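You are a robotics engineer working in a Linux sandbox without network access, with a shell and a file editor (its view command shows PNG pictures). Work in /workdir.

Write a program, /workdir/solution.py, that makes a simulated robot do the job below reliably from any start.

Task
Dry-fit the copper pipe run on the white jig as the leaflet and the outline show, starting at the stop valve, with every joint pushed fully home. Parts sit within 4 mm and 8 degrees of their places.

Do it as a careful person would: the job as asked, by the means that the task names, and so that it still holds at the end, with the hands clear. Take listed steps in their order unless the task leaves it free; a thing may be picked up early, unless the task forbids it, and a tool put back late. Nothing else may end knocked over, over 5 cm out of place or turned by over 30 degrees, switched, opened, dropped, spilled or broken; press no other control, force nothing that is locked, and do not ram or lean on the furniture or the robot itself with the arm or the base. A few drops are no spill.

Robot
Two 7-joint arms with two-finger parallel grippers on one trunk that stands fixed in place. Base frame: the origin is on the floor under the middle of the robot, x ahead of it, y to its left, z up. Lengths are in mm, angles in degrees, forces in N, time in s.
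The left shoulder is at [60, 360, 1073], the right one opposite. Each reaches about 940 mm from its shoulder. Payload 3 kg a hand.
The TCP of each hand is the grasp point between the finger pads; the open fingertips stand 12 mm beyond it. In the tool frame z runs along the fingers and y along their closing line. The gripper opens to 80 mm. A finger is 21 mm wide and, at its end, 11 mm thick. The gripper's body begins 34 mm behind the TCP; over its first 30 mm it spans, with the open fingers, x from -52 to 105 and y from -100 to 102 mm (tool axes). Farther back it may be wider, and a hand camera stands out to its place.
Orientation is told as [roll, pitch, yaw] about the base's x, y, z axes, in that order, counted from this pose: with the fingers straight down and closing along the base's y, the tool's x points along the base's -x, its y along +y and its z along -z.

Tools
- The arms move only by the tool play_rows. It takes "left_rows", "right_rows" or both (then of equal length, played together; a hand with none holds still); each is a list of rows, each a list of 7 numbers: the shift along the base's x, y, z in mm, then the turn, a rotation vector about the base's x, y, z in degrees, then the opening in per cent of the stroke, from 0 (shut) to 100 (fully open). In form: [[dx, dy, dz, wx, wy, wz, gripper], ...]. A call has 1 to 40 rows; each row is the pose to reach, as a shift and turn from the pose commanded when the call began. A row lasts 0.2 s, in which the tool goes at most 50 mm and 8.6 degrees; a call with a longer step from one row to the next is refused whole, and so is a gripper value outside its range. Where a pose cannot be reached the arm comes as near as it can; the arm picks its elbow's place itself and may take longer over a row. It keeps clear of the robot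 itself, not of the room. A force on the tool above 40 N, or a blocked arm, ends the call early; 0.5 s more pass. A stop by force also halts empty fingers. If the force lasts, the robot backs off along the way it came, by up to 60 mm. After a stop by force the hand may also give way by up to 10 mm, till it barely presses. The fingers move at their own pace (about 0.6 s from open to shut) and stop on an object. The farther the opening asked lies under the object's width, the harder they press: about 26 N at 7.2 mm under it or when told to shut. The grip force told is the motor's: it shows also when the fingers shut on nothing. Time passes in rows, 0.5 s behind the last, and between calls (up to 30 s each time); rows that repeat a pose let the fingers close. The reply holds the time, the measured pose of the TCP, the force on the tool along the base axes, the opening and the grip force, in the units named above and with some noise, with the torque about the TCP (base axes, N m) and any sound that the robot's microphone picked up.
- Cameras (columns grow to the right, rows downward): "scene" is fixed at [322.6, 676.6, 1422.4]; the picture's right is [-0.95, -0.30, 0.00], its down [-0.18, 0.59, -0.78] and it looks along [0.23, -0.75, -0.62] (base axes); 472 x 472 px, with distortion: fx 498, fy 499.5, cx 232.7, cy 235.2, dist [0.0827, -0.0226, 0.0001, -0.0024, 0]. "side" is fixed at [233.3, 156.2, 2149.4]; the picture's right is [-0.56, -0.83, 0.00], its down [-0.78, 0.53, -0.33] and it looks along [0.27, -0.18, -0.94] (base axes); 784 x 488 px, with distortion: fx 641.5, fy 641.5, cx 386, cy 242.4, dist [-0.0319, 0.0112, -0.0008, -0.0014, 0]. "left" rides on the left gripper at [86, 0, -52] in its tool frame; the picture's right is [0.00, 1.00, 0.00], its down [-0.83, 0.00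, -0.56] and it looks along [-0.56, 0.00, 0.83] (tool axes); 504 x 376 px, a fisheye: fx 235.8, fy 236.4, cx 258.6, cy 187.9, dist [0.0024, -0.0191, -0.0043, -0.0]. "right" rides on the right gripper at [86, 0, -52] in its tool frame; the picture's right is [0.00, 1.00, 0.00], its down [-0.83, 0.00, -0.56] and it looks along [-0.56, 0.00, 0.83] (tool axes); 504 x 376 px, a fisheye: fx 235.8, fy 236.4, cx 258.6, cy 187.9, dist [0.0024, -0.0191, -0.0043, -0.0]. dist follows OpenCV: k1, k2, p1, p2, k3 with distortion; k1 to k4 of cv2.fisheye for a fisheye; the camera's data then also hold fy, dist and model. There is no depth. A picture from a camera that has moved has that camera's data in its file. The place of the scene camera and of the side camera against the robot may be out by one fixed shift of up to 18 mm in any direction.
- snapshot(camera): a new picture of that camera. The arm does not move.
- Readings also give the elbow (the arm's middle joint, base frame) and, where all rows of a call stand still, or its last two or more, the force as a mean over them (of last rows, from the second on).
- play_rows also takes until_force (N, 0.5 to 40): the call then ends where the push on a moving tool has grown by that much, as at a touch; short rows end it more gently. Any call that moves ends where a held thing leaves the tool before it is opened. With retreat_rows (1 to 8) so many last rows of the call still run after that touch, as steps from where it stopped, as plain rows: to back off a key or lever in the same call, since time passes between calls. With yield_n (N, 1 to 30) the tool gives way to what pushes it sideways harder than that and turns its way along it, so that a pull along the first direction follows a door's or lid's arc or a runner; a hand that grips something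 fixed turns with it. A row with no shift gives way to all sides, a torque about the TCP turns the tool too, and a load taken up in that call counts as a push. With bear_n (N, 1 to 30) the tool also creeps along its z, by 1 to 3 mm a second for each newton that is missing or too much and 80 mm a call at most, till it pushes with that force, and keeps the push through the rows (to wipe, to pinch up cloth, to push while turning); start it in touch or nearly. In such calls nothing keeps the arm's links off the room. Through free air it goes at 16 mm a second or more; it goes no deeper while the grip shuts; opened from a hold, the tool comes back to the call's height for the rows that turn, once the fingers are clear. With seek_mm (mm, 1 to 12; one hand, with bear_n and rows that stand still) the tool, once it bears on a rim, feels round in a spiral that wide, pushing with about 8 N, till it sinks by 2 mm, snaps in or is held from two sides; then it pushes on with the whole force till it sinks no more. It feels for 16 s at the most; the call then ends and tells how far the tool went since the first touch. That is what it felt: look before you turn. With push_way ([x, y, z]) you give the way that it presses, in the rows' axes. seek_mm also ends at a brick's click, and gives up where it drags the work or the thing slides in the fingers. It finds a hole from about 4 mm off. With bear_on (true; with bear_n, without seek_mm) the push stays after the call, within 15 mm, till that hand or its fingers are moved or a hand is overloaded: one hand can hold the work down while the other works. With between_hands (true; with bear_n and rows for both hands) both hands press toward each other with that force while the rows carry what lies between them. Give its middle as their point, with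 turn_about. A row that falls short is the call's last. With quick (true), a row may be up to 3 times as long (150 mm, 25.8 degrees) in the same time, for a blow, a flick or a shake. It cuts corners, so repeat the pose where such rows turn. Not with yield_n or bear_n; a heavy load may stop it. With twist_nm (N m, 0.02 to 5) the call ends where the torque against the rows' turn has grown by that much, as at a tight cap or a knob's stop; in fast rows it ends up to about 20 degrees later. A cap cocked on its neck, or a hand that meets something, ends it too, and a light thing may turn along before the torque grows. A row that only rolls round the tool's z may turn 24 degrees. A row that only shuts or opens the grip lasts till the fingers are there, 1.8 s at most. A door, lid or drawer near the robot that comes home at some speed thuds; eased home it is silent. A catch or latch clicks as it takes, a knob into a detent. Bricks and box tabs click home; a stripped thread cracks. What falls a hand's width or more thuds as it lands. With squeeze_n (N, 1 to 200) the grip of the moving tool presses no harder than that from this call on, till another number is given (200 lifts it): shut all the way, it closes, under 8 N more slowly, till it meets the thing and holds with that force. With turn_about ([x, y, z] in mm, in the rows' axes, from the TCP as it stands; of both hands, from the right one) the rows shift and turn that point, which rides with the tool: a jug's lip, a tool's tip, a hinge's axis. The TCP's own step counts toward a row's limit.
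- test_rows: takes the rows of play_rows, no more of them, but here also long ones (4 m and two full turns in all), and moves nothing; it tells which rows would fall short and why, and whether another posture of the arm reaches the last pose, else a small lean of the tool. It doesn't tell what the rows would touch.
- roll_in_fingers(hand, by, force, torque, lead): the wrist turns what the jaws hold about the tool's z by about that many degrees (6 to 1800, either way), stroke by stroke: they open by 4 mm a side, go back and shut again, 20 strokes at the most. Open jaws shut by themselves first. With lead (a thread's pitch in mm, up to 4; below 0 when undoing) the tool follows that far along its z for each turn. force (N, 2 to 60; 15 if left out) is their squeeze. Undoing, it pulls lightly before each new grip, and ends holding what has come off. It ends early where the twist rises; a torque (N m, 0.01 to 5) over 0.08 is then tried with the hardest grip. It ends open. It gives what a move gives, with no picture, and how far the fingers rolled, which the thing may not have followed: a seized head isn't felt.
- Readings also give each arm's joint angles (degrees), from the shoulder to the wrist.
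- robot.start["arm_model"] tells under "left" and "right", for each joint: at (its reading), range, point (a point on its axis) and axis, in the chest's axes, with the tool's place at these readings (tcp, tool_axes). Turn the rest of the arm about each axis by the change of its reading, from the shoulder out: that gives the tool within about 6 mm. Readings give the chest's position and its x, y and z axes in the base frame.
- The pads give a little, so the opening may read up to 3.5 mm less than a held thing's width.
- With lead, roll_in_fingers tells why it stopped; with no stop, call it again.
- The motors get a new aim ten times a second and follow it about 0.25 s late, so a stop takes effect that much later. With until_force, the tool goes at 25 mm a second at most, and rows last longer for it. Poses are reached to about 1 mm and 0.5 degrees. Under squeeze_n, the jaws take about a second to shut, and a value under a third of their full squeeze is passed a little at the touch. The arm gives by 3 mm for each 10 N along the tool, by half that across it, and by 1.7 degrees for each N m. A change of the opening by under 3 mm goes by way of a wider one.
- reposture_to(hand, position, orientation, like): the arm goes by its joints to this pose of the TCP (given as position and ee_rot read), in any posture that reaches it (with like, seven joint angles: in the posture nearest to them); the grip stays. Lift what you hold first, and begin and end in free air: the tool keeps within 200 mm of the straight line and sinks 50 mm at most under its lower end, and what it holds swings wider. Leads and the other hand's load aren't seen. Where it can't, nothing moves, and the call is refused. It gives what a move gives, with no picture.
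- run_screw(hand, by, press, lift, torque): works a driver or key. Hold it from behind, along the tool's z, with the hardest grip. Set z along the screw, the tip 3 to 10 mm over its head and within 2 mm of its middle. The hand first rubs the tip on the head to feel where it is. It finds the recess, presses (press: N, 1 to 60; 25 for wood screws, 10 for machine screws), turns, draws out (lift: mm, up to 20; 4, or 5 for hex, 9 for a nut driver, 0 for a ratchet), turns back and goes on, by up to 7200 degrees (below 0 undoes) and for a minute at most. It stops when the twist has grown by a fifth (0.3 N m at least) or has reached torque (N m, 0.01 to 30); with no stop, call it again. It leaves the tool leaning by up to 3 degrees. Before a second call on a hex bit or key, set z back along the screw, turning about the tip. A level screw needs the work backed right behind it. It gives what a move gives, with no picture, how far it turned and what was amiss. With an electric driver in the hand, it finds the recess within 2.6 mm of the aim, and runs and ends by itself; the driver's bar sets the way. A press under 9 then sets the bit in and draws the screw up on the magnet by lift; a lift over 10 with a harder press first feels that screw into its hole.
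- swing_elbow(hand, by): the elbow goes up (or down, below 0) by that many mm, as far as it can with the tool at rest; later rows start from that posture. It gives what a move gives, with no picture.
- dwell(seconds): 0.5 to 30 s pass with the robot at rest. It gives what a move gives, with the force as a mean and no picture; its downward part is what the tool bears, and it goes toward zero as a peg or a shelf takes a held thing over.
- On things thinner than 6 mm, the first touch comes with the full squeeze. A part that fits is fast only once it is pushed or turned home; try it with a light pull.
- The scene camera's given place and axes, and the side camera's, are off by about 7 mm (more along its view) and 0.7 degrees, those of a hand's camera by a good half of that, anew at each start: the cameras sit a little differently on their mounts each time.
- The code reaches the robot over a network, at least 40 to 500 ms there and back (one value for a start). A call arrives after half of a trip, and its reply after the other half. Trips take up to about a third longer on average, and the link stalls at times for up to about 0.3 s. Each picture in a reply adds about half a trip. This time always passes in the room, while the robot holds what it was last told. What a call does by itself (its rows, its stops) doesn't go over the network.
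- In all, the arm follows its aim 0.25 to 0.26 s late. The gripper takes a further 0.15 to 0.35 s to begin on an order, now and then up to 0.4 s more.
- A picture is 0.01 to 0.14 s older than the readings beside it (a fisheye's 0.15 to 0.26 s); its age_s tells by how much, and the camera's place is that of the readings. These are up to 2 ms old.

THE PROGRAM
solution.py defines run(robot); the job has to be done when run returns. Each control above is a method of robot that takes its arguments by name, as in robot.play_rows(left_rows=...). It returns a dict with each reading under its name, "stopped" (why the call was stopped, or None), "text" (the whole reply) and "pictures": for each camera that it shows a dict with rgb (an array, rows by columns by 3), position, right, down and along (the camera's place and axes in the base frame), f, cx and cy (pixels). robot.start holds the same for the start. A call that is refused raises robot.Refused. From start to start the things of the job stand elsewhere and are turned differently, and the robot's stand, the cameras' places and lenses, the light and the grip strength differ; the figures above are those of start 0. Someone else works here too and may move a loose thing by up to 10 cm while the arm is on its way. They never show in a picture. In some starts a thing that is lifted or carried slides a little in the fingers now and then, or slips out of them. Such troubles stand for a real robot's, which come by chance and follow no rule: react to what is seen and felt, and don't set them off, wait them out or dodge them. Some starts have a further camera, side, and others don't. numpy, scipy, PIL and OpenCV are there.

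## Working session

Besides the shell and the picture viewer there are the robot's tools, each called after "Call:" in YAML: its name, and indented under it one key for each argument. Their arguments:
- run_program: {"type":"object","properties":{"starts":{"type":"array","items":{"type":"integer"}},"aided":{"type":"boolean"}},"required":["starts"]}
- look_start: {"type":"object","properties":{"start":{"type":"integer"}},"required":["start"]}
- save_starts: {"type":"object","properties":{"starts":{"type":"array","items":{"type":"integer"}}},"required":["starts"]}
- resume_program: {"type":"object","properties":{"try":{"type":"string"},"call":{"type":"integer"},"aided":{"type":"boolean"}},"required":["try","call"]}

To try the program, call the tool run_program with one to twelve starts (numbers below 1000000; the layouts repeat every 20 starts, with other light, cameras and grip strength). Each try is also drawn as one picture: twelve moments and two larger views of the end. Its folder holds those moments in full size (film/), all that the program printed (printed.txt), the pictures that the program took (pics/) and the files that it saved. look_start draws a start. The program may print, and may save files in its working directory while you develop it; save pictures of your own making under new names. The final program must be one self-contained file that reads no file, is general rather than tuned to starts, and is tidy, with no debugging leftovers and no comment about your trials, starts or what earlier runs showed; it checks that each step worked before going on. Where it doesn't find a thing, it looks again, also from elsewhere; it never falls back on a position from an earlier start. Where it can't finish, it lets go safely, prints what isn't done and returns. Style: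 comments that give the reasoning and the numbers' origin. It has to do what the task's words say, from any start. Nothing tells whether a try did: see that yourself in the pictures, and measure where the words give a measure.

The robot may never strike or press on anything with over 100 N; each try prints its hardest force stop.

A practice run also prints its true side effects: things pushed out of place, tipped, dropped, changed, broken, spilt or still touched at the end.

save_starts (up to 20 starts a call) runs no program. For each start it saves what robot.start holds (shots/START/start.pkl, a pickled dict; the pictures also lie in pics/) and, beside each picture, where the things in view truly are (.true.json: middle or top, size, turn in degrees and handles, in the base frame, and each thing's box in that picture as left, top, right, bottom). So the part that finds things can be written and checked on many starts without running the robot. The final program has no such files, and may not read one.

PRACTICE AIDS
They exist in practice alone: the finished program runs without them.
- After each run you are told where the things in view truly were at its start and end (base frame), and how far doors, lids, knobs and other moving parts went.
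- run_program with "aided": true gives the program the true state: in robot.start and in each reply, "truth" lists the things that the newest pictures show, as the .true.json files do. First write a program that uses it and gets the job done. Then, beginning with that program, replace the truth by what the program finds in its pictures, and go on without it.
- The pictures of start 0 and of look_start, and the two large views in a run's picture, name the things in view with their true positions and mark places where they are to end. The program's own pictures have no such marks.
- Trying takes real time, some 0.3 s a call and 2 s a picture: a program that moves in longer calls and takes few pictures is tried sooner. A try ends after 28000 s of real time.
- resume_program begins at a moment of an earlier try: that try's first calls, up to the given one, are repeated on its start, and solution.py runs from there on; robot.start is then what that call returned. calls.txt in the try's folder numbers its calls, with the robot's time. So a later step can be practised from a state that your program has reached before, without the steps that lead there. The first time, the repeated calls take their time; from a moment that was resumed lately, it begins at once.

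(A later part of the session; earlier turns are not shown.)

```bash
cd /workdir; cat > truth_tab.py <<'E'
import json,glob,numpy as np,pickle
for i in range(20):
    T={}
    for f in glob.glob(f'shots/{i}/pics/*.true.json'):
        for t in json.load(open(f))['things']:
            T[(t['name'],tuple(t['centre']))]=t
    b=[t for t in T.values() if 'board' in t['name']]
    d=pickle.load(open(f'shots/{i}/start.pkl','rb'))
    if not b:
        P=[t for t in T.values() if 'pipe' in t['name']]
        print('noboard',i,[(t['name'],t['centre'],t['yaw']) for t in T.values()]); continue
    b=b[0]
    print('==',i,b['centre'],b['yaw'],len(T),list(d['pictures']),d['left_position'],d['right_position'],d['chest position'])
    a=np.radians(b['yaw']+90);R=np.array([[np.cos(a),np.sin(a)],[-np.sin(a),np.cos(a)]])
    s=''
    for t in sorted(T.values(),key=lambda t:(('pipe' not in t['name']),t['name'] if 'pipe' not in t['name'] else '',-t['centre'][1])):
        if t is b: continue
        p=R@(np.array(t['centre'][:2])-b['centre'][:2])
        n=t['name'].replace('copper ','').replace('beaded ','')
        s+=f"{n[:7]}({p[0]:.0f},{p[1]:.0f},{t['centre'][2]-b['centre'][2]:.0f};{t['yaw']-b['yaw']:.0f},{t['tilt']}) "
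    print(s)
E
python3 truth_tab.py
```

```text
== 0 [638.0, -328.0, 750.0] -90.0 16 ['scene', 'right', 'left', 'side'] [408.4, 42.0, 1077.8] [394.1, -339.9, 1030.0] [0.0, 0.1, 1073.0]
medium (88,150,15;0,90) short p(88,100,15;0,90) long pi(88,50,15;0,90) medium (88,0,15;0,90) short p(88,-50,15;0,90) long pi(88,-100,15;0,90) short p(88,-150,15;0,90) elbow(-23,19,19;0,0) elbow(-106,19,19;0,0) tee(-128,128,19;0,0) tee(-23,118,19;0,0) brass t(-99,-66,18;0,87) stop en(-24,-66,19;0,93) stop en(-25,-132,19;0,93) thread (-105,-132,17;0,89) 
== 1 [653.0, -420.0, 750.0] -82.0 16 ['scene', 'right', 'left', 'side'] [407.4, -51.5, 1105.7] [412.7, -513.1, 1087.3] [-0.0, 0.0, 1072.8]
medium (89,149,15;0,90) short p(89,100,15;0,90) long pi(88,49,15;0,90) medium (88,-0,15;0,90) short p(87,-51,15;0,90) long pi(87,-101,15;0,90) short p(86,-150,15;0,90) elbow(-23,19,19;0,0) elbow(-106,20,19;0,0) tee(-24,101,19;190,0) tee(-125,107,19;-22,0) brass t(-99,-65,18;0,87) stop en(-25,-66,19;0,93) stop en(-26,-132,19;0,93) thread (-106,-131,17;0,89) 
noboard 2 [('medium copper pipe', [707.0, -393.0, 765.0], -92.0), ('beaded copper tee', [600.0, -272.0, 769.0], -92.0), ('medium copper pipe', [711.0, -243.0, 765.0], -92.0), ('beaded copper tee', [517.0, -269.0, 769.0], -92.0), ('short copper pipe', [703.0, -542.0, 765.0], -92.0), ('beaded copper elbow', [577.0, -389.0, 769.0], 89.0), ('long copper pipe', [705.0, -492.0, 765.0], -92.0), ('copper stop end', [593.0, -455.0, 769.0], -92.0), ('short copper pipe', [710.0, -293.0, 765.0], -92.0), ('beaded copper elbow', [514.0, -369.0, 769.0], -92.0), ('long copper pipe', [709.0, -343.0, 765.0], -92.0), ('copper stop end', [592.0, -521.0, 769.0], -92.0), ('short copper pipe', [706.0, -442.0, 765.0], -92.0), ('brass tap adaptor', [519.0, -453.0, 768.0], -92.0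), ('thread cap', [511.0, -519.0, 767.0], -92.0), ('pipe run leaflet', [899.0, -92.0, 873.0], -92.0)]
== 3 [545.0, -457.0, 750.0] -85.0 16 ['scene', 'right', 'left', 'side'] [480.7, -64.3, 1042.5] [446.6, -500.6, 1060.0] [0.2, -0.1, 1072.9]
medium (87,150,15;0,90) short p(88,100,15;0,90) long pi(88,51,15;0,90) medium (87,0,15;0,90) short p(88,-50,15;0,90) long pi(88,-100,15;0,90) short p(87,-150,15;0,90) elbow(-23,19,19;0,0) elbow(-106,19,19;0,0) tee(-106,119,19;0,0) tee(-26,89,19;255,0) brass t(-98,-66,18;0,87) stop en(-25,-66,19;0,93) stop en(-25,-131,19;0,93) thread (-105,-131,17;0,89) 
== 4 [514.0, -349.0, 750.0] -93.0 16 ['scene', 'right', 'left', 'side'] [477.8, -85.4, 1023.9] [343.9, -457.5, 1034.4] [0.0, -0.1, 1073.1]
medium (87,151,15;0,90) short p(88,101,15;0,90) long pi(87,51,15;0,90) medium (88,1,15;0,90) short p(89,-49,15;0,90) long pi(89,-99,15;0,90) short p(90,-149,15;0,90) elbow(-106,17,19;0,0) elbow(-23,18,19;0,0) tee(-106,117,19;0,0) tee(-23,117,19;0,0) brass t(-98,-67,18;0,87) stop en(-24,-66,19;0,93) stop en(-23,-132,19;0,93) thread (-103,-134,17;0,89) 
noboard 5 [('medium copper pipe', [653.0, -311.0, 765.0], -87.0), ('beaded copper tee', [535.0, -200.0, 769.0], -87.0), ('medium copper pipe', [644.0, -161.0, 765.0], -87.0), ('beaded copper tee', [453.0, -205.0, 769.0], -87.0), ('short copper pipe', [662.0, -461.0, 765.0], -87.0), ('beaded copper elbow', [541.0, -299.0, 769.0], -87.0), ('long copper pipe', [659.0, -411.0, 765.0], -87.0), ('copper stop end', [545.0, -384.0, 769.0], -87.0), ('short copper pipe', [647.0, -211.0, 765.0], -87.0), ('beaded copper elbow', [458.0, -304.0, 769.0], -87.0), ('long copper pipe', [650.0, -261.0, 765.0], -87.0), ('copper stop end', [549.0, -450.0, 769.0], -87.0), ('short copper pipe', [656.0, -361.0, 765.0], -87.0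), ('brass tap adaptor', [471.0, -388.0, 768.0], -87.0), ('thread cap', [468.0, -454.0, 767.0], -87.0), ('pipe run leaflet', [850.0, -43.0, 873.0], -87.0)]
noboard 6 [('medium copper pipe', [673.0, -323.0, 765.0], -89.0), ('beaded copper tee', [561.0, -206.0, 769.0], -89.0), ('medium copper pipe', [671.0, -173.0, 765.0], -89.0), ('beaded copper tee', [478.0, -207.0, 769.0], -89.0), ('short copper pipe', [675.0, -473.0, 765.0], -89.0), ('beaded copper elbow', [562.0, -306.0, 769.0], -89.0), ('long copper pipe', [674.0, -423.0, 765.0], -89.0), ('copper stop end', [561.0, -390.0, 769.0], -89.0), ('short copper pipe', [672.0, -223.0, 765.0], -89.0), ('beaded copper elbow', [479.0, -307.0, 769.0], -89.0), ('long copper pipe', [672.0, -273.0, 765.0], -89.0), ('copper stop end', [562.0, -456.0, 769.0], -89.0), ('short copper pipe', [674.0, -373.0, 765.0], -89.0), ('brass tap adaptor', [487.0, -391.0, 768.0], -89.0), ('thread cap', [482.0, -457.0, 767.0], -89.0), ('pipe run leaflet', [913.0, -10.0, 873.0], -89.0)]
== 7 [492.0, -357.0, 750.0] -84.0 16 ['scene', 'right', 'left', 'side'] [406.3, -59.4, 1089.1] [325.3, -470.0, 1114.4] [0.0, -0.1, 1072.9]
medium (89,150,15;0,90) short p(89,99,15;0,90) long pi(89,50,15;0,90) medium (88,-0,15;0,90) short p(88,-50,15;0,90) long pi(88,-101,15;0,90) short p(88,-151,15;0,90) elbow(-22,19,19;0,0) elbow(-105,20,19;0,0) tee(-22,118,19;0,0) tee(-104,119,19;0,0) brass t(-98,-65,18;0,87) stop en(-24,-66,19;0,93) stop en(-25,-132,19;0,93) thread (-105,-131,17;0,89) 
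== 8 [681.0, -393.0, 750.0] -89.0 16 ['scene', 'right', 'left', 'side'] [481.4, -59.5, 1038.9] [420.6, -523.7, 1033.2] [-0.1, 0.1, 1073.1]
medium (87,151,15;0,90) short p(88,100,15;0,90) long pi(88,50,15;0,90) medium (88,0,15;0,90) short p(88,-50,15;0,90) long pi(88,-100,15;0,90) short p(89,-150,15;0,90) elbow(-28,34,19;-56,27) elbow(-106,19,19;0,0) tee(-108,142,19;184,0) tee(-24,118,19;0,0) brass t(-98,-66,18;0,87) stop en(-24,-66,19;0,93) stop en(-23,-132,19;0,93) thread (-104,-132,17;0,89) 
== 9 [608.0, -336.0, 750.0] -92.0 16 ['scene', 'right', 'left', 'side'] [483.5, -38.1, 1005.1] [365.7, -318.6, 1044.5] [-0.2, -0.1, 1073.1]
medium (87,151,15;0,90) short p(88,101,15;0,90) long pi(87,51,15;0,90) medium (88,1,15;0,90) short p(88,-49,15;0,90) long pi(88,-99,15;0,90) short p(88,-149,15;0,90) elbow(-107,19,19;0,0) elbow(-24,19,19;0,0) tee(-106,118,19;0,0) tee(-23,118,19;0,0) brass t(-99,-65,18;0,87) stop en(-25,-66,19;0,93) stop en(-24,-132,19;0,93) thread (-105,-132,17;0,89) 
== 10 [494.0, -426.0, 750.0] -90.0 16 ['scene', 'right', 'left', 'side'] [484.6, -21.2, 1113.8] [444.6, -474.2, 1013.6] [-0.0, -0.1, 1073.0]
medium (88,150,15;0,90) short p(88,100,15;0,90) long pi(88,50,15;0,90) medium (88,0,15;0,90) short p(88,-50,15;0,90) long pi(89,-100,15;0,90) short p(89,-150,15;0,90) elbow(-23,18,19;0,0) elbow(-106,18,19;0,0) tee(-9,122,19;-18,0) tee(-106,117,19;0,0) brass t(-98,-67,18;0,87) stop en(-24,-67,19;0,93) stop en(-24,-133,19;0,93) thread (-104,-133,17;0,89) 
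== 11 [490.0, -385.0, 750.0] -86.0 16 ['scene', 'right', 'left', 'side'] [408.7, -36.1, 1087.5] [307.6, -467.6, 1041.4] [0.0, 0.1, 1073.1]
medium (90,149,15;0,90) short p(89,100,15;0,90) long pi(89,50,15;0,90) medium (88,-0,15;0,90) short p(88,-50,15;0,90) long pi(87,-100,15;0,90) short p(87,-150,15;0,90) elbow(-23,20,19;0,0) elbow(-85,7,18;198,24) tee(-105,120,19;0,0) tee(-14,97,19;90,0) brass t(-99,-65,18;0,87) stop en(-25,-65,19;0,93) stop en(-25,-132,19;0,93) thread (-105,-131,17;0,89) 
== 12 [597.0, -322.0, 750.0] -82.0 16 ['scene', 'right', 'left', 'side'] [408.9, 38.0, 1111.8] [401.6, -390.0, 1015.9] [0.2, -0.2, 1073.0]
medium (87,151,15;0,90) short p(88,101,15;0,90) long pi(88,51,15;0,90) medium (89,1,15;0,90) short p(89,-49,15;0,90) long pi(89,-99,15;0,90) short p(90,-149,15;0,90) elbow(-23,18,19;0,0) elbow(-106,18,19;0,0) tee(-23,118,19;0,0) tee(-107,117,19;0,0) brass t(-97,-67,18;0,87) stop en(-23,-66,19;0,93) stop en(-23,-132,19;0,93) thread (-104,-133,17;0,89) 
== 13 [540.0, -453.0, 750.0] -92.0 16 ['scene', 'right', 'left', 'side'] [509.8, -71.8, 1050.2] [429.0, -516.9, 1027.9] [0.1, -0.0, 1073.0]
medium (87,150,15;0,90) short p(88,100,15;0,90) long pi(87,50,15;0,90) medium (88,0,15;0,90) short p(88,-50,15;0,90) long pi(89,-100,15;0,90) short p(88,-150,15;0,90) elbow(-24,18,19;0,0) elbow(-112,15,20;183,25) tee(-24,117,19;0,0) tee(-115,98,19;116,0) brass t(-99,-66,18;0,87) stop en(-25,-66,19;0,93) stop en(-23,-132,19;0,93) thread (-104,-133,17;0,89) 
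noboard 14 [('medium copper pipe', [654.0, -326.0, 765.0], -91.0), ('beaded copper tee', [545.0, -207.0, 769.0], -91.0), ('medium copper pipe', [656.0, -176.0, 765.0], -91.0), ('beaded copper tee', [462.0, -205.0, 769.0], -91.0), ('short copper pipe', [652.0, -476.0, 765.0], -91.0), ('beaded copper elbow', [543.0, -306.0, 769.0], -91.0), ('long copper pipe', [653.0, -426.0, 765.0], -91.0), ('copper stop end', [541.0, -391.0, 769.0], -91.0), ('short copper pipe', [655.0, -226.0, 765.0], -91.0), ('beaded copper elbow', [468.0, -324.0, 769.0], 1.0), ('long copper pipe', [655.0, -276.0, 765.0], -91.0), ('copper stop end', [540.0, -457.0, 769.0], -91.0), ('short copper pipe', [653.0, -376.0, 765.0], -91.0), ('brass tap adaptor', [467.0, -390.0, 768.0], -91.0), ('thread cap', [459.0, -455.0, 767.0], -91.0), ('pipe run leaflet', [839.0, -40.0, 873.0], -91.0)]
noboard 15 [('medium copper pipe', [643.0, -296.0, 765.0], -91.0), ('beaded copper tee', [534.0, -177.0, 769.0], -91.0), ('medium copper pipe', [645.0, -146.0, 765.0], -91.0), ('beaded copper tee', [451.0, -176.0, 769.0], -91.0), ('short copper pipe', [641.0, -446.0, 765.0], -91.0), ('beaded copper elbow', [533.0, -276.0, 769.0], -91.0), ('long copper pipe', [642.0, -396.0, 765.0], -91.0), ('copper stop end', [530.0, -361.0, 769.0], -91.0), ('short copper pipe', [645.0, -196.0, 765.0], -91.0), ('beaded copper elbow', [450.0, -275.0, 769.0], -91.0), ('long copper pipe', [644.0, -246.0, 765.0], -91.0), ('copper stop end', [529.0, -427.0, 769.0], -91.0), ('short copper pipe', [643.0, -346.0, 765.0], -91.0), ('brass tap adaptor', [456.0, -360.0, 768.0], -91.0), ('thread cap', [449.0, -426.0, 767.0], -91.0), ('pipe run leaflet', [835.0, 51.0, 873.0], -90.0)]
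== 16 [675.0, -375.0, 750.0] -88.0 16 ['scene', 'right', 'left', 'side'] [409.1, -32.9, 1092.8] [489.9, -475.9, 1102.5] [-0.2, -0.0, 1073.0]
medium (89,149,15;0,90) short p(89,99,15;0,90) long pi(89,49,15;0,90) medium (88,-1,15;0,90) short p(88,-51,15;0,90) long pi(88,-101,15;0,90) short p(87,-151,15;0,90) elbow(-22,19,19;0,0) elbow(-137,1,18;91,24) tee(-22,118,19;0,0) tee(-109,88,19;233,0) brass t(-98,-66,18;0,87) stop en(-24,-66,19;0,93) stop en(-26,-132,19;0,93) thread (-106,-131,17;0,89) 
== 17 [599.0, -310.0, 750.0] -94.0 16 ['scene', 'right', 'left', 'side'] [407.8, 46.2, 1086.1] [419.8, -370.4, 1037.5] [-0.2, 0.3, 1073.0]
medium (90,149,15;0,90) short p(89,98,15;0,90) long pi(89,49,15;0,90) medium (88,-1,15;0,90) short p(88,-51,15;0,90) long pi(87,-101,15;0,90) short p(87,-151,15;0,90) elbow(-22,18,19;0,0) elbow(-128,-1,18;-47,11) tee(-104,118,19;0,0) tee(-21,118,19;0,0) brass t(-99,-66,18;0,87) stop en(-24,-66,19;0,93) stop en(-25,-132,19;0,93) thread (-106,-132,17;0,89) 
noboard 18 [('medium copper pipe', [588.0, -321.0, 765.0], -88.0), ('beaded copper tee', [462.0, -196.0, 769.0], -89.0), ('medium copper pipe', [583.0, -171.0, 765.0], -88.0), ('beaded copper tee', [390.0, -209.0, 769.0], -88.0), ('short copper pipe', [592.0, -471.0, 765.0], -88.0), ('beaded copper elbow', [476.0, -305.0, 769.0], -88.0), ('long copper pipe', [591.0, -421.0, 765.0], -88.0), ('copper stop end', [477.0, -390.0, 769.0], -88.0), ('short copper pipe', [585.0, -221.0, 765.0], -88.0), ('beaded copper elbow', [393.0, -308.0, 769.0], -88.0), ('long copper pipe', [586.0, -271.0, 765.0], -88.0), ('copper stop end', [479.0, -456.0, 769.0], -88.0), ('short copper pipe', [589.0, -371.0, 765.0], -88.0), ('brass tap adaptor', [403.0, -393.0, 768.0], -88.0), ('thread cap', [399.0, -459.0, 767.0],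 -88.0), ('pipe run leaflet', [793.0, -11.0, 873.0], -91.0)]
== 19 [704.0, -325.0, 750.0] -93.0 16 ['scene', 'right', 'left', 'side'] [481.7, 56.9, 1018.5] [379.8, -408.9, 1047.5] [0.0, -0.0, 1073.0]
medium (88,150,15;0,90) short p(88,100,15;0,90) long pi(88,50,15;0,90) medium (87,-0,15;0,90) short p(88,-50,15;0,90) long pi(87,-101,15;0,90) short p(87,-150,15;0,90) elbow(-105,36,20;222,31) elbow(-23,19,19;0,0) tee(-9,138,19;202,0) tee(-105,119,19;0,0) brass t(-99,-65,18;0,87) stop en(-25,-65,19;0,93) stop en(-25,-131,19;0,93) thread (-106,-131,17;0,89) 
```

View /workdir/v/a.png

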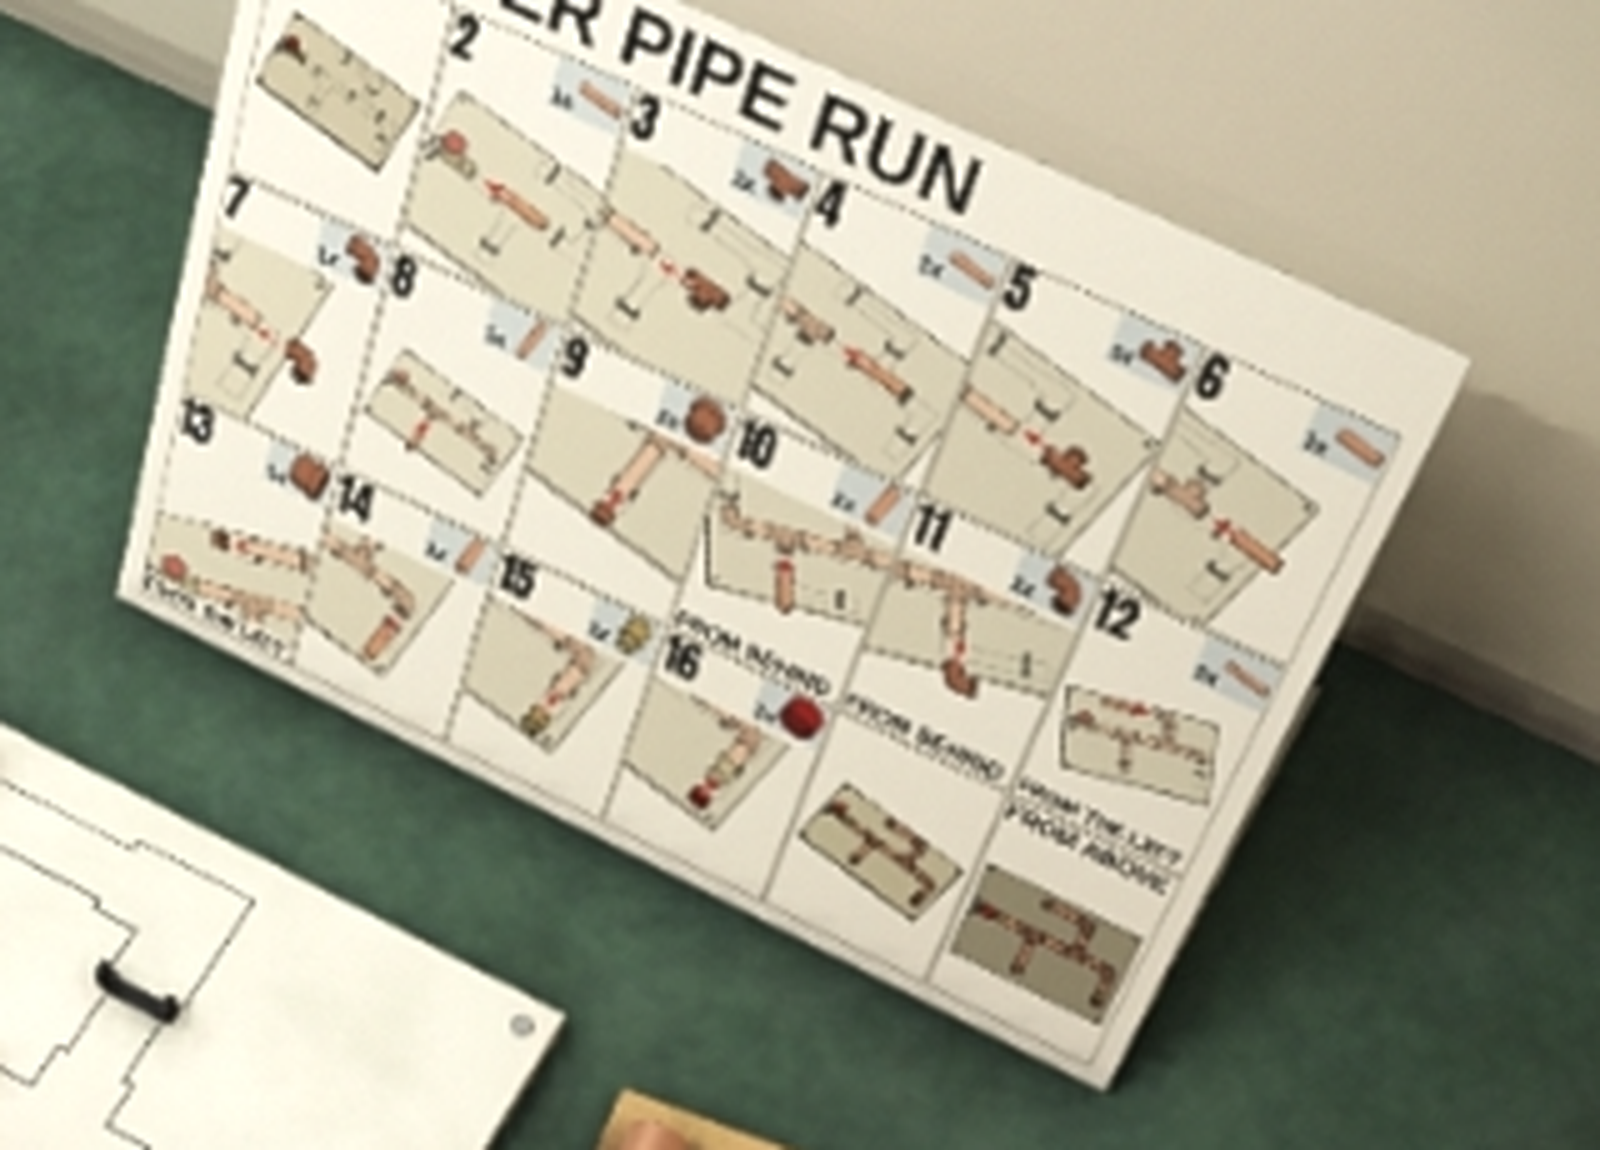

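View /workdir/v/b.png

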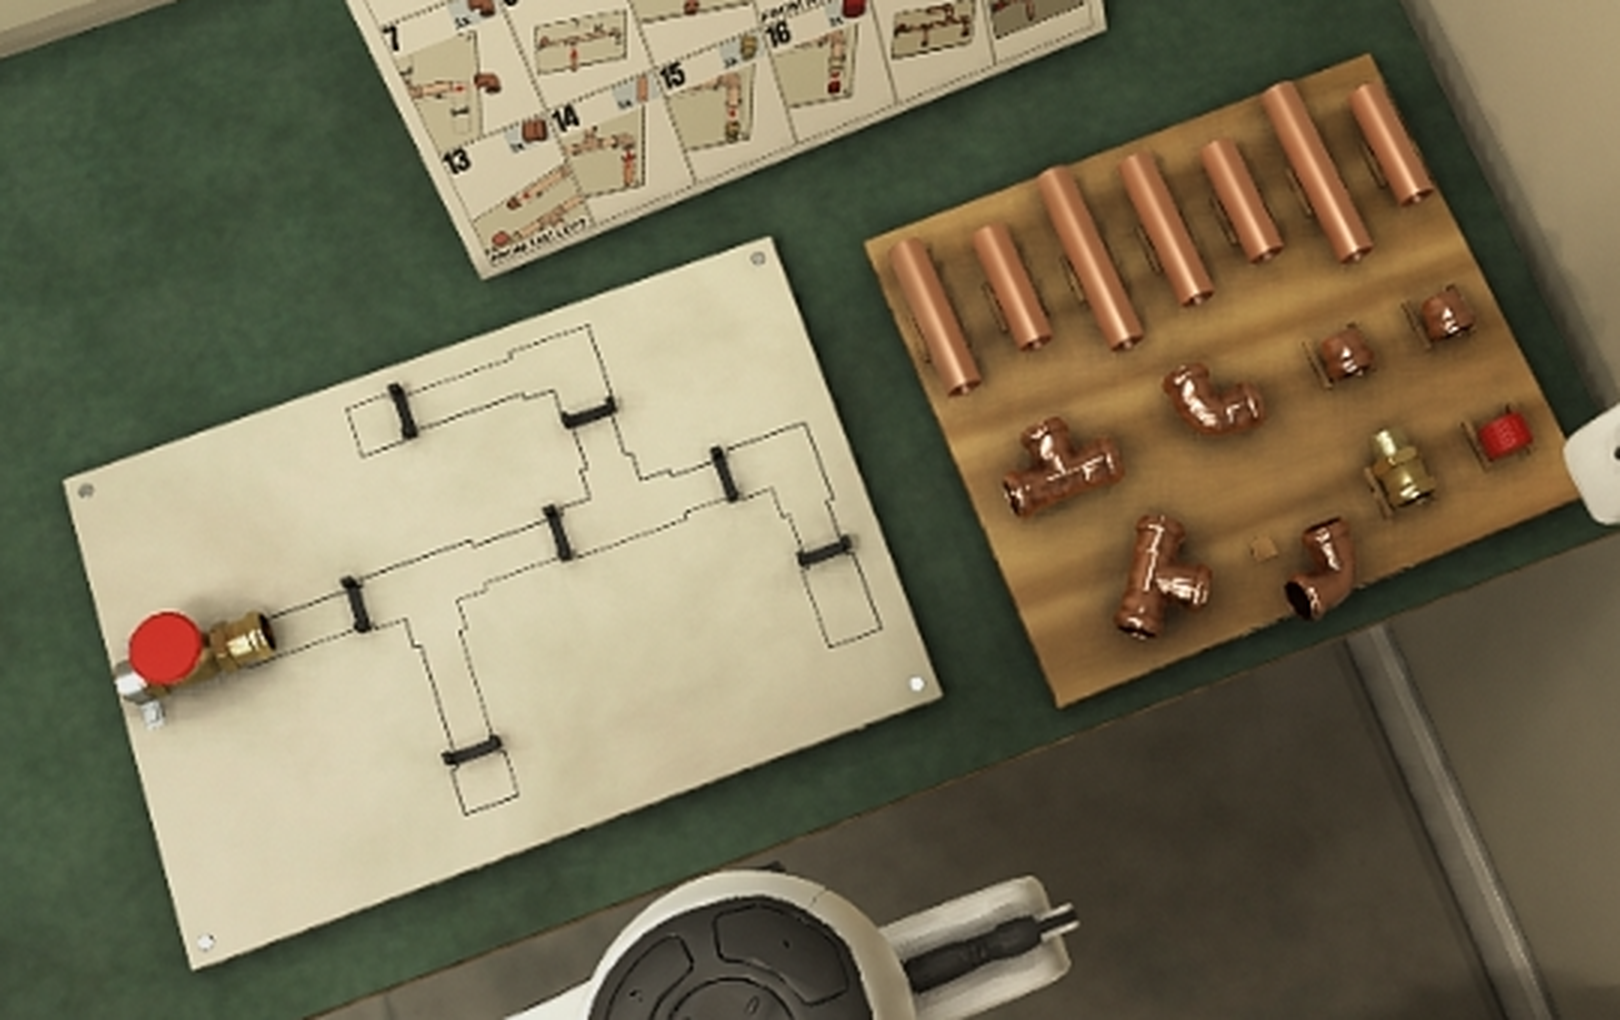

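```bash
cd /workdir; cat > solution.py <<'E'
import numpy as np, pickle
from scipy.spatial.transform import Rotation as Rot
R0=np.diag([-1.,1,-1])
def ori(r,p,y): return Rot.from_euler('xyz',[r,p,y],degrees=True).as_matrix()@R0
def run(robot):
    st={'r':robot.start}
    def pose(h):
        r=st['r']; return np.array(r[h+'_position']),ori(*r[h+'_ee_rot'])
    def move(h,p,e,g=100):
        p0,Ra=pose(h); d=np.array(p)-p0; w=Rot.from_matrix(ori(*e)@Ra.T).as_rotvec(degrees=True)
        n=int(max(2,np.ceil(np.linalg.norm(d)/35),np.ceil(np.linalg.norm(w)/7)))
        rows=[[*(d*k/n),*(w*k/n),g] for k in list(range(1,n+1))+[n]]
        r=robot.play_rows(**{h+'_rows':[[float(v) for v in x] for x in rows]})
        st['r']=r
        print(h,p,e,r['stopped'],list(r['pictures']),r[h+'_position'],r[h+'_ee_rot'],r[h+'_elbow'],r[h+'_joint angles'],r['time'])
        return r
    pics=[]
    def snap(h):
        r=robot.snapshot(camera=h); pics.append((r['pictures'][h],{k:v for k,v in r.items() if k!='pictures'}))
        return r
    r=move('left',[640,200,950],[0,0,0]); print(r['text']); r=snap('left'); print(r['text'])
    move('left',[640,240,860],[0,0,0]); snap('left')
    move('left',[700,100,900],[0,20,0]); snap('left')
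    move('left',[700,0,900],[0,20,0]); snap('left')
    move('left',[640,120,850],[0,20,0]); snap('left')
    move('left',[640,0,850],[0,20,0]); snap('left')
    move('left',[700,60,960],[0,30,0]); snap('left')
    move('left',[760,90,960],[0,-10,0]); snap('left')
    move('left',[760,-10,960],[0,-10,0]); snap('left')
    move('left',[760,-100,960],[0,-10,0]); snap('left')
    move('left',[600,250,1000],[0,0,0])
    move('right',[640,-328,960],[0,30,0]); snap('right')
    move('right',[560,-260,840],[0,10,0]); snap('right')
    move('right',[560,-420,840],[0,10,0]); snap('right')
    move('right',[720,-330,840],[0,10,0]); snap('right')
    move('right',[500,-330,1000],[0,0,0]); snap('scene');snap('side')
    pickle.dump(pics,open('pics.pkl','wb'))
E
```

```text
(no output)
```

Call:
run_program:
  starts: [0]
  aided: true

```text
start 0: the program ran to its end; ended at 36 s after 32 calls; force stops 0; side effects: none; picture: runs/003_start0/film.png
truly, at the start (base frame, mm): medium copper pipe middle [726.0, -328.0, 765.0], turned -90.0 degrees; beaded copper tee middle [615.0, -210.0, 769.0], turned -90.0 degrees; medium copper pipe middle [726.0, -178.0, 765.0], turned -90.0 degrees; beaded copper tee middle [510.0, -200.0, 769.0], turned -90.0 degrees; short copper pipe middle [726.0, -478.0, 765.0], turned -90.0 degrees; beaded copper elbow middle [615.0, -309.0, 769.0], turned -90.0 degrees; long copper pipe middle [726.0, -428.0, 765.0], turned -90.0 degrees; copper stop end middle [614.0, -394.0, 769.0], turned -90.0 degrees; short copper pipe middle [726.0, -228.0, 765.0], turned -90.0 degrees; beaded copper elbow middle [532.0, -309.0, 769.0], turned -90.0 degrees; long copper pipe middle [726.0, -278.0, 765.0], turned -90.0 degrees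; copper stop end middle [613.0, -460.0, 769.0], turned -90.0 degrees; short copper pipe middle [726.0, -378.0, 765.0], turned -90.0 degrees; brass tap adaptor middle [539.0, -394.0, 768.0], turned -90.0 degrees; thread cap middle [533.0, -460.0, 767.0], turned -90.0 degrees; copper kit board middle [638.0, -328.0, 750.0], turned -90.0 degrees
truly, at the end (base frame, mm): medium copper pipe middle [726.0, -328.0, 765.0], turned -90.0 degrees; beaded copper tee middle [615.0, -210.0, 769.0], turned -90.0 degrees; medium copper pipe middle [726.0, -178.0, 765.0], turned -90.0 degrees; beaded copper tee middle [510.0, -200.0, 769.0], turned -90.0 degrees; short copper pipe middle [726.0, -478.0, 765.0], turned -90.0 degrees; beaded copper elbow middle [615.0, -309.0, 769.0], turned -90.0 degrees; long copper pipe middle [726.0, -428.0, 765.0], turned -90.0 degrees; copper stop end middle [614.0, -394.0, 769.0], turned -90.0 degrees; short copper pipe middle [726.0, -228.0, 765.0], turned -90.0 degrees; beaded copper elbow middle [532.0, -309.0, 769.0], turned -90.0 degrees; long copper pipe middle [726.0, -278.0, 765.0], turned -90.0 degrees; copper stop end middle [613.0, -460.0, 769.0], turned -90.0 degrees; short copper pipe middle [726.0, -378.0, 765.0], turned -90.0 degrees; brass tap adaptor middle [539.0, -394.0, 768.0], turned -90.0 degrees; thread cap middle [533.0, -460.0, 767.0], turned -90.0 degrees; copper kit board middle [638.0, -328.0, 750.0], turned -90.0 degrees
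 159.2, 3.1, 57.1, 0.8]
right_elbow: [-60.9, -353.2, 1373.8]
left joints allow a turn about the tool's z of: [260.0, -100.0]
chest position: [0.0, 0.1, 1073.0]
chest axes: [[1.0, 0.0, 0.0], [0.0, 1.0, 0.0], [0.0, 0.0, 1.0]]
taken
left [640, 240, 860] [0, 0, 0] None [] [642.9, 238.4, 860.5] [0.0, 0.0, 0.0] [276.8, 385.1, 1316.0] [-17.0, 28.9, 29.3, 116.8, -21.8, 39.5, 26.3] 4.5
left [700, 100, 900] [0, 20, 0] None [] [698.9, 101.8, 898.5] [-0.3, 20.1, 0.1] [355.8, 311.4, 1208.0] [1.3, 52.5, 29.5, 67.8, -14.8, 83.1, 28.6] 6.6
left [700, 0, 900] [0, 20, 0] None [] [700.3, -0.2, 900.0] [0.3, 20.1, -0.1] [358.2, 229.4, 1123.7] [16.8, 67.9, 27.4, 37.5, -15.1, 95.5, 32.6] 8.4
left [640, 120, 850] [0, 20, 0] None [] [638.9, 120.5, 851.4] [0.2, 20.1, -0.1] [335.9, 338.4, 1249.4] [-4.7, 44.6, 31.3, 90.8, -15.1, 69.4, 30.0] 10.5
left [640, 0, 850] [0, 20, 0] None [] [642.4, 1.1, 847.3] [0.0, 19.8, 0.2] [347.3, 275.2, 1197.9] [8.5, 54.6, 30.3, 73.3, -14.7, 74.7, 37.4] 12.4
left [700, 60, 960] [0, 30, 0] None [] [691.6, 52.5, 945.3] [-0.3, 28.5, 0.0] [359.8, 235.5, 1100.9] [15.7, 71.9, 29.0, 22.5, -13.8, 113.4, 29.1] 14.4
left [760, 90, 960] [0, -10, 0] None [] [758.6, 88.6, 959.9] [-0.1, -10.1, -0.1] [317.2, 305.5, 1267.5] [4.3, 39.6, 22.9, 82.8, -22.9, 52.4, 34.0] 16.9
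left [760, -10, 960] [0, -10, 0] None [] [760.3, -9.1, 961.4] [0.1, -9.9, 0.0] [332.5, 256.0, 1222.1] [15.3, 49.3, 21.4, 65.2, -24.1, 60.6, 39.1] 18.7
left [760, -100, 960] [0, -10, 0] None [] [761.7, -86.9, 960.5] [0.1, -10.0, 0.0] [329.5, 179.7, 1109.2] [29.1, 69.9, 17.4, 26.3, -22.5, 77.0, 37.7] 20.4
left [600, 250, 1000] [0, 0, 0] None [] [597.7, 250.1, 997.7] [0.0, -0.2, 0.0] [169.4, 346.6, 1383.4] [-8.4, 5.2, 20.2, 123.9, -2.4, 51.0, 13.3] 24.0
right [640, -328, 960] [0, 30, 0] None [] [636.6, -327.5, 959.5] [-0.1, 30.0, -0.4] [288.3, -356.2, 1307.7] [-1.1, 30.4, 4.7, 89.8, -0.5, 89.8, 4.0] 26.4
right [560, -260, 840] [0, 10, 0] None [] [563.7, -262.8, 839.8] [0.0, 10.3, 0.3] [247.0, -340.1, 1338.1] [3.5, 20.7, 6.9, 127.2, -1.0, 42.3, 10.6] 28.5
right [560, -420, 840] [0, 10, 0] None [] [562.1, -420.6, 838.8] [-0.2, 9.7, -0.1] [241.7, -381.8, 1343.2] [-7.3, 19.6, 0.6, 129.1, -2.3, 40.9, -4.7] 30.6
right [720, -330, 840] [0, 10, 0] None [] [716.0, -326.4, 841.4] [0.2, 10.0, -0.1] [330.1, -353.7, 1257.8] [0.0, 40.5, 3.3, 92.2, -1.7, 57.3, 3.9] 32.8
right [500, -330, 1000] [0, 0, 0] None [] [499.0, -329.2, 999.3] [-0.1, 0.0, 0.0] [71.0, -354.7, 1399.5] [-0.2, -12.8, 4.2, 144.4, 1.2, 48.5, 3.1] 35.5
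```

```bash
cd /workdir; ls runs/003_start0 runs/003_start0/pics | head -80; head -50 runs/003_start0/printed.txt | cut -c1-400; cat runs/003_start0/calls.txt | head -5 | cut -c1-300; python3 -c "
from PIL import Image
import glob
fs=sorted(glob.glob('runs/003_start0/pics/*.png'))
fs=[f for f in fs if '000_' not in f]
print(fs)
M=Image.new('RGB',(504*4,376*4))
for k,f in enumerate(fs[:16]):
    im=Image.open(f); im.thumbnail((504,376)); M.paste(im.rotate(180) if 'scene' not in f and 'side' not in f else im,((k%4)*504,(k//4)*376))
M.save('v/a.png')
"
```

```text
runs/003_start0:
calls.txt
film
film.png
pics
pics.pkl
printed.txt
solution.py

runs/003_start0/pics:
000_left.json
000_left.png
000_right.json
000_right.png
000_scene.json
000_scene.png
000_side.json
000_side.png
002_left.json
002_left.png
004_left.json
004_left.png
007_left.json
007_left.png
009_left.json
009_left.png
011_left.json
011_left.png
014_left.json
014_left.png
016_left.json
016_left.png
018_left.json
018_left.png
021_left.json
021_left.png
023_left.json
023_left.png
027_right.json
027_right.png
029_right.json
029_right.png
032_right.json
032_right.png
034_right.json
034_right.png
036_scene.json
036_scene.png
037_side.json
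037_side.png
left [640, 200, 950] [0, 0, 0] None [] [637.7, 199.4, 950.1] [0.0, 0.0, 0.0] [237.3, 365.0, 1345.4] [-16.1, 19.9, 33.3, 114.7, -14.3, 49.4, 25.1] 2.8
time: 2.8
left_position: [637.7, 199.4, 950.1]
left_ee_rot: [0.0, 0.0, 0.0]
left_force: [-0.3, 0.6, -0.4]
left_ft_torque: [0.01, -0.02, -0.01]
left_width: 79.9
left_finger_force: 0.0
left_joint angles: [-16.1, 19.9, 33.3, 114.7, -14.3, 49.4, 25.1]
left_elbow: [237.3, 365.0, 1345.4]
right_position: [394.0, -340.1, 1030.0]
right_ee_rot: [0.0, 0.0, 0.0]
right_force: [0.5, 0.1, 0.9]
right_ft_torque: [0.02, 0.02, -0.04]
right_width: 80.2
right_finger_force: 0.1
right_joint angles: [-1.0, -36.4, 4.4, 159.2, 3.1, 57.1, 0.8]
right_elbow: [-60.9, -353.2, 1373.8]
left joints allow a turn about the tool's z of: [260.0, -100.0]
chest position: [0.0, 0.1, 1073.0]
chest axes: [[1.0, 0.0, 0.0], [0.0, 1.0, 0.0], [0.0, 0.0, 1.0]]
taken
left [640, 240, 860] [0, 0, 0] None [] [642.9, 238.4, 860.5] [0.0, 0.0, 0.0] [276.8, 385.1, 1316.0] [-17.0, 28.9, 29.3, 116.8, -21.8, 39.5, 26.3] 4.5
left [700, 100, 900] [0, 20, 0] None [] [698.9, 101.8, 898.5] [-0.3, 20.1, 0.1] [355.8, 311.4, 1208.0] [1.3, 52.5, 29.5, 67.8, -14.8, 83.1, 28.6] 6.6
left [700, 0, 900] [0, 20, 0] None [] [700.3, -0.2, 900.0] [0.3, 20.1, -0.1] [358.2, 229.4, 1123.7] [16.8, 67.9, 27.4, 37.5, -15.1, 95.5, 32.6] 8.4
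left [640, 120, 850] [0, 20, 0] None [] [638.9, 120.5, 851.4] [0.2, 20.1, -0.1] [335.9, 338.4, 1249.4] [-4.7, 44.6, 31.3, 90.8, -15.1, 69.4, 30.0] 10.5
left [640, 0, 850] [0, 20, 0] None [] [642.4, 1.1, 847.3] [0.0, 19.8, 0.2] [347.3, 275.2, 1197.9] [8.5, 54.6, 30.3, 73.3, -14.7, 74.7, 37.4] 12.4
left [700, 60, 960] [0, 30, 0] None [] [691.6, 52.5, 945.3] [-0.3, 28.5, 0.0] [359.8, 235.5, 1100.9] [15.7, 71.9, 29.0, 22.5, -13.8, 113.4, 29.1] 14.4
left [760, 90, 960] [0, -10, 0] None [] [758.6, 88.6, 959.9] [-0.1, -10.1, -0.1] [317.2, 305.5, 1267.5] [4.3, 39.6, 22.9, 82.8, -22.9, 52.4, 34.0] 16.9
left [760, -10, 960] [0, -10, 0] None [] [760.3, -9.1, 961.4] [0.1, -9.9, 0.0] [332.5, 256.0, 1222.1] [15.3, 49.3, 21.4, 65.2, -24.1, 60.6, 39.1] 18.7
left [760, -100, 960] [0, -10, 0] None [] [761.7, -86.9, 960.5] [0.1, -10.0, 0.0] [329.5, 179.7, 1109.2] [29.1, 69.9, 17.4, 26.3, -22.5, 77.0, 37.7] 20.4
left [600, 250, 1000] [0, 0, 0] None [] [597.7, 250.1, 997.7] [0.0, -0.2, 0.0] [169.4, 346.6, 1383.4] [-8.4, 5.2, 20.2, 123.9, -2.4, 51.0, 13.3] 24.0
right [640, -328, 960] [0, 30, 0] None [] [636.6, -327.5, 959.5] [-0.1, 30.0, -0.4] [288.3, -356.2, 1307.7] [-1.1, 30.4, 4.7, 89.8, -0.5, 89.8, 4.0] 26.4
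right [560, -260, 840] [0, 10, 0] None [] [563.7, -262.8, 839.8] [0.0, 10.3, 0.3] [247.0, -340.1, 1338.1] [3.5, 20.7, 6.9, 127.2, -1.0, 42.3, 10.6] 28.5
right [560, -420, 840] [0, 10, 0] None [] [562.1, -420.6, 838.8] [-0.2, 9.7, -0.1] [241.7, -381.8, 1343.2] [-7.3, 19.6, 0.6, 129.1, -2.3, 40.9, -4.7] 30.6
right [720, -330, 840] [0, 10, 0] None [] [716.0, -326.4, 841.4] [0.2, 10.0, -0.1] [330.1, -353.7, 1257.8] [0.0, 40.5, 3.3, 92.2, -1.7, 57.3, 3.9] 32.8
right [500, -330, 1000] [0, 0, 0] None [] [499.0, -329.2, 999.3] [-0.1, 0.0, 0.0] [71.0, -354.7, 1399.5] [-0.2, -12.8, 4.2, 144.4, 1.2, 48.5, 3.1] 35.5
1 2.8 s play_rows
2 3.0 s snapshot
3 4.5 s play_rows
4 4.7 s snapshot
5 6.6 s play_rows
['runs/003_start0/pics/002_left.png', 'runs/003_start0/pics/004_left.png', 'runs/003_start0/pics/007_left.png', 'runs/003_start0/pics/009_left.png', 'runs/003_start0/pics/011_left.png', 'runs/003_start0/pics/014_left.png', 'runs/003_start0/pics/016_left.png', 'runs/003_start0/pics/018_left.png', 'runs/003_start0/pics/021_left.png', 'runs/003_start0/pics/023_left.png', 'runs/003_start0/pics/027_right.png', 'runs/003_start0/pics/029_right.png', 'runs/003_start0/pics/032_right.png', 'runs/003_start0/pics/034_right.png', 'runs/003_start0/pics/036_scene.png', 'runs/003_start0/pics/037_side.png']
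```

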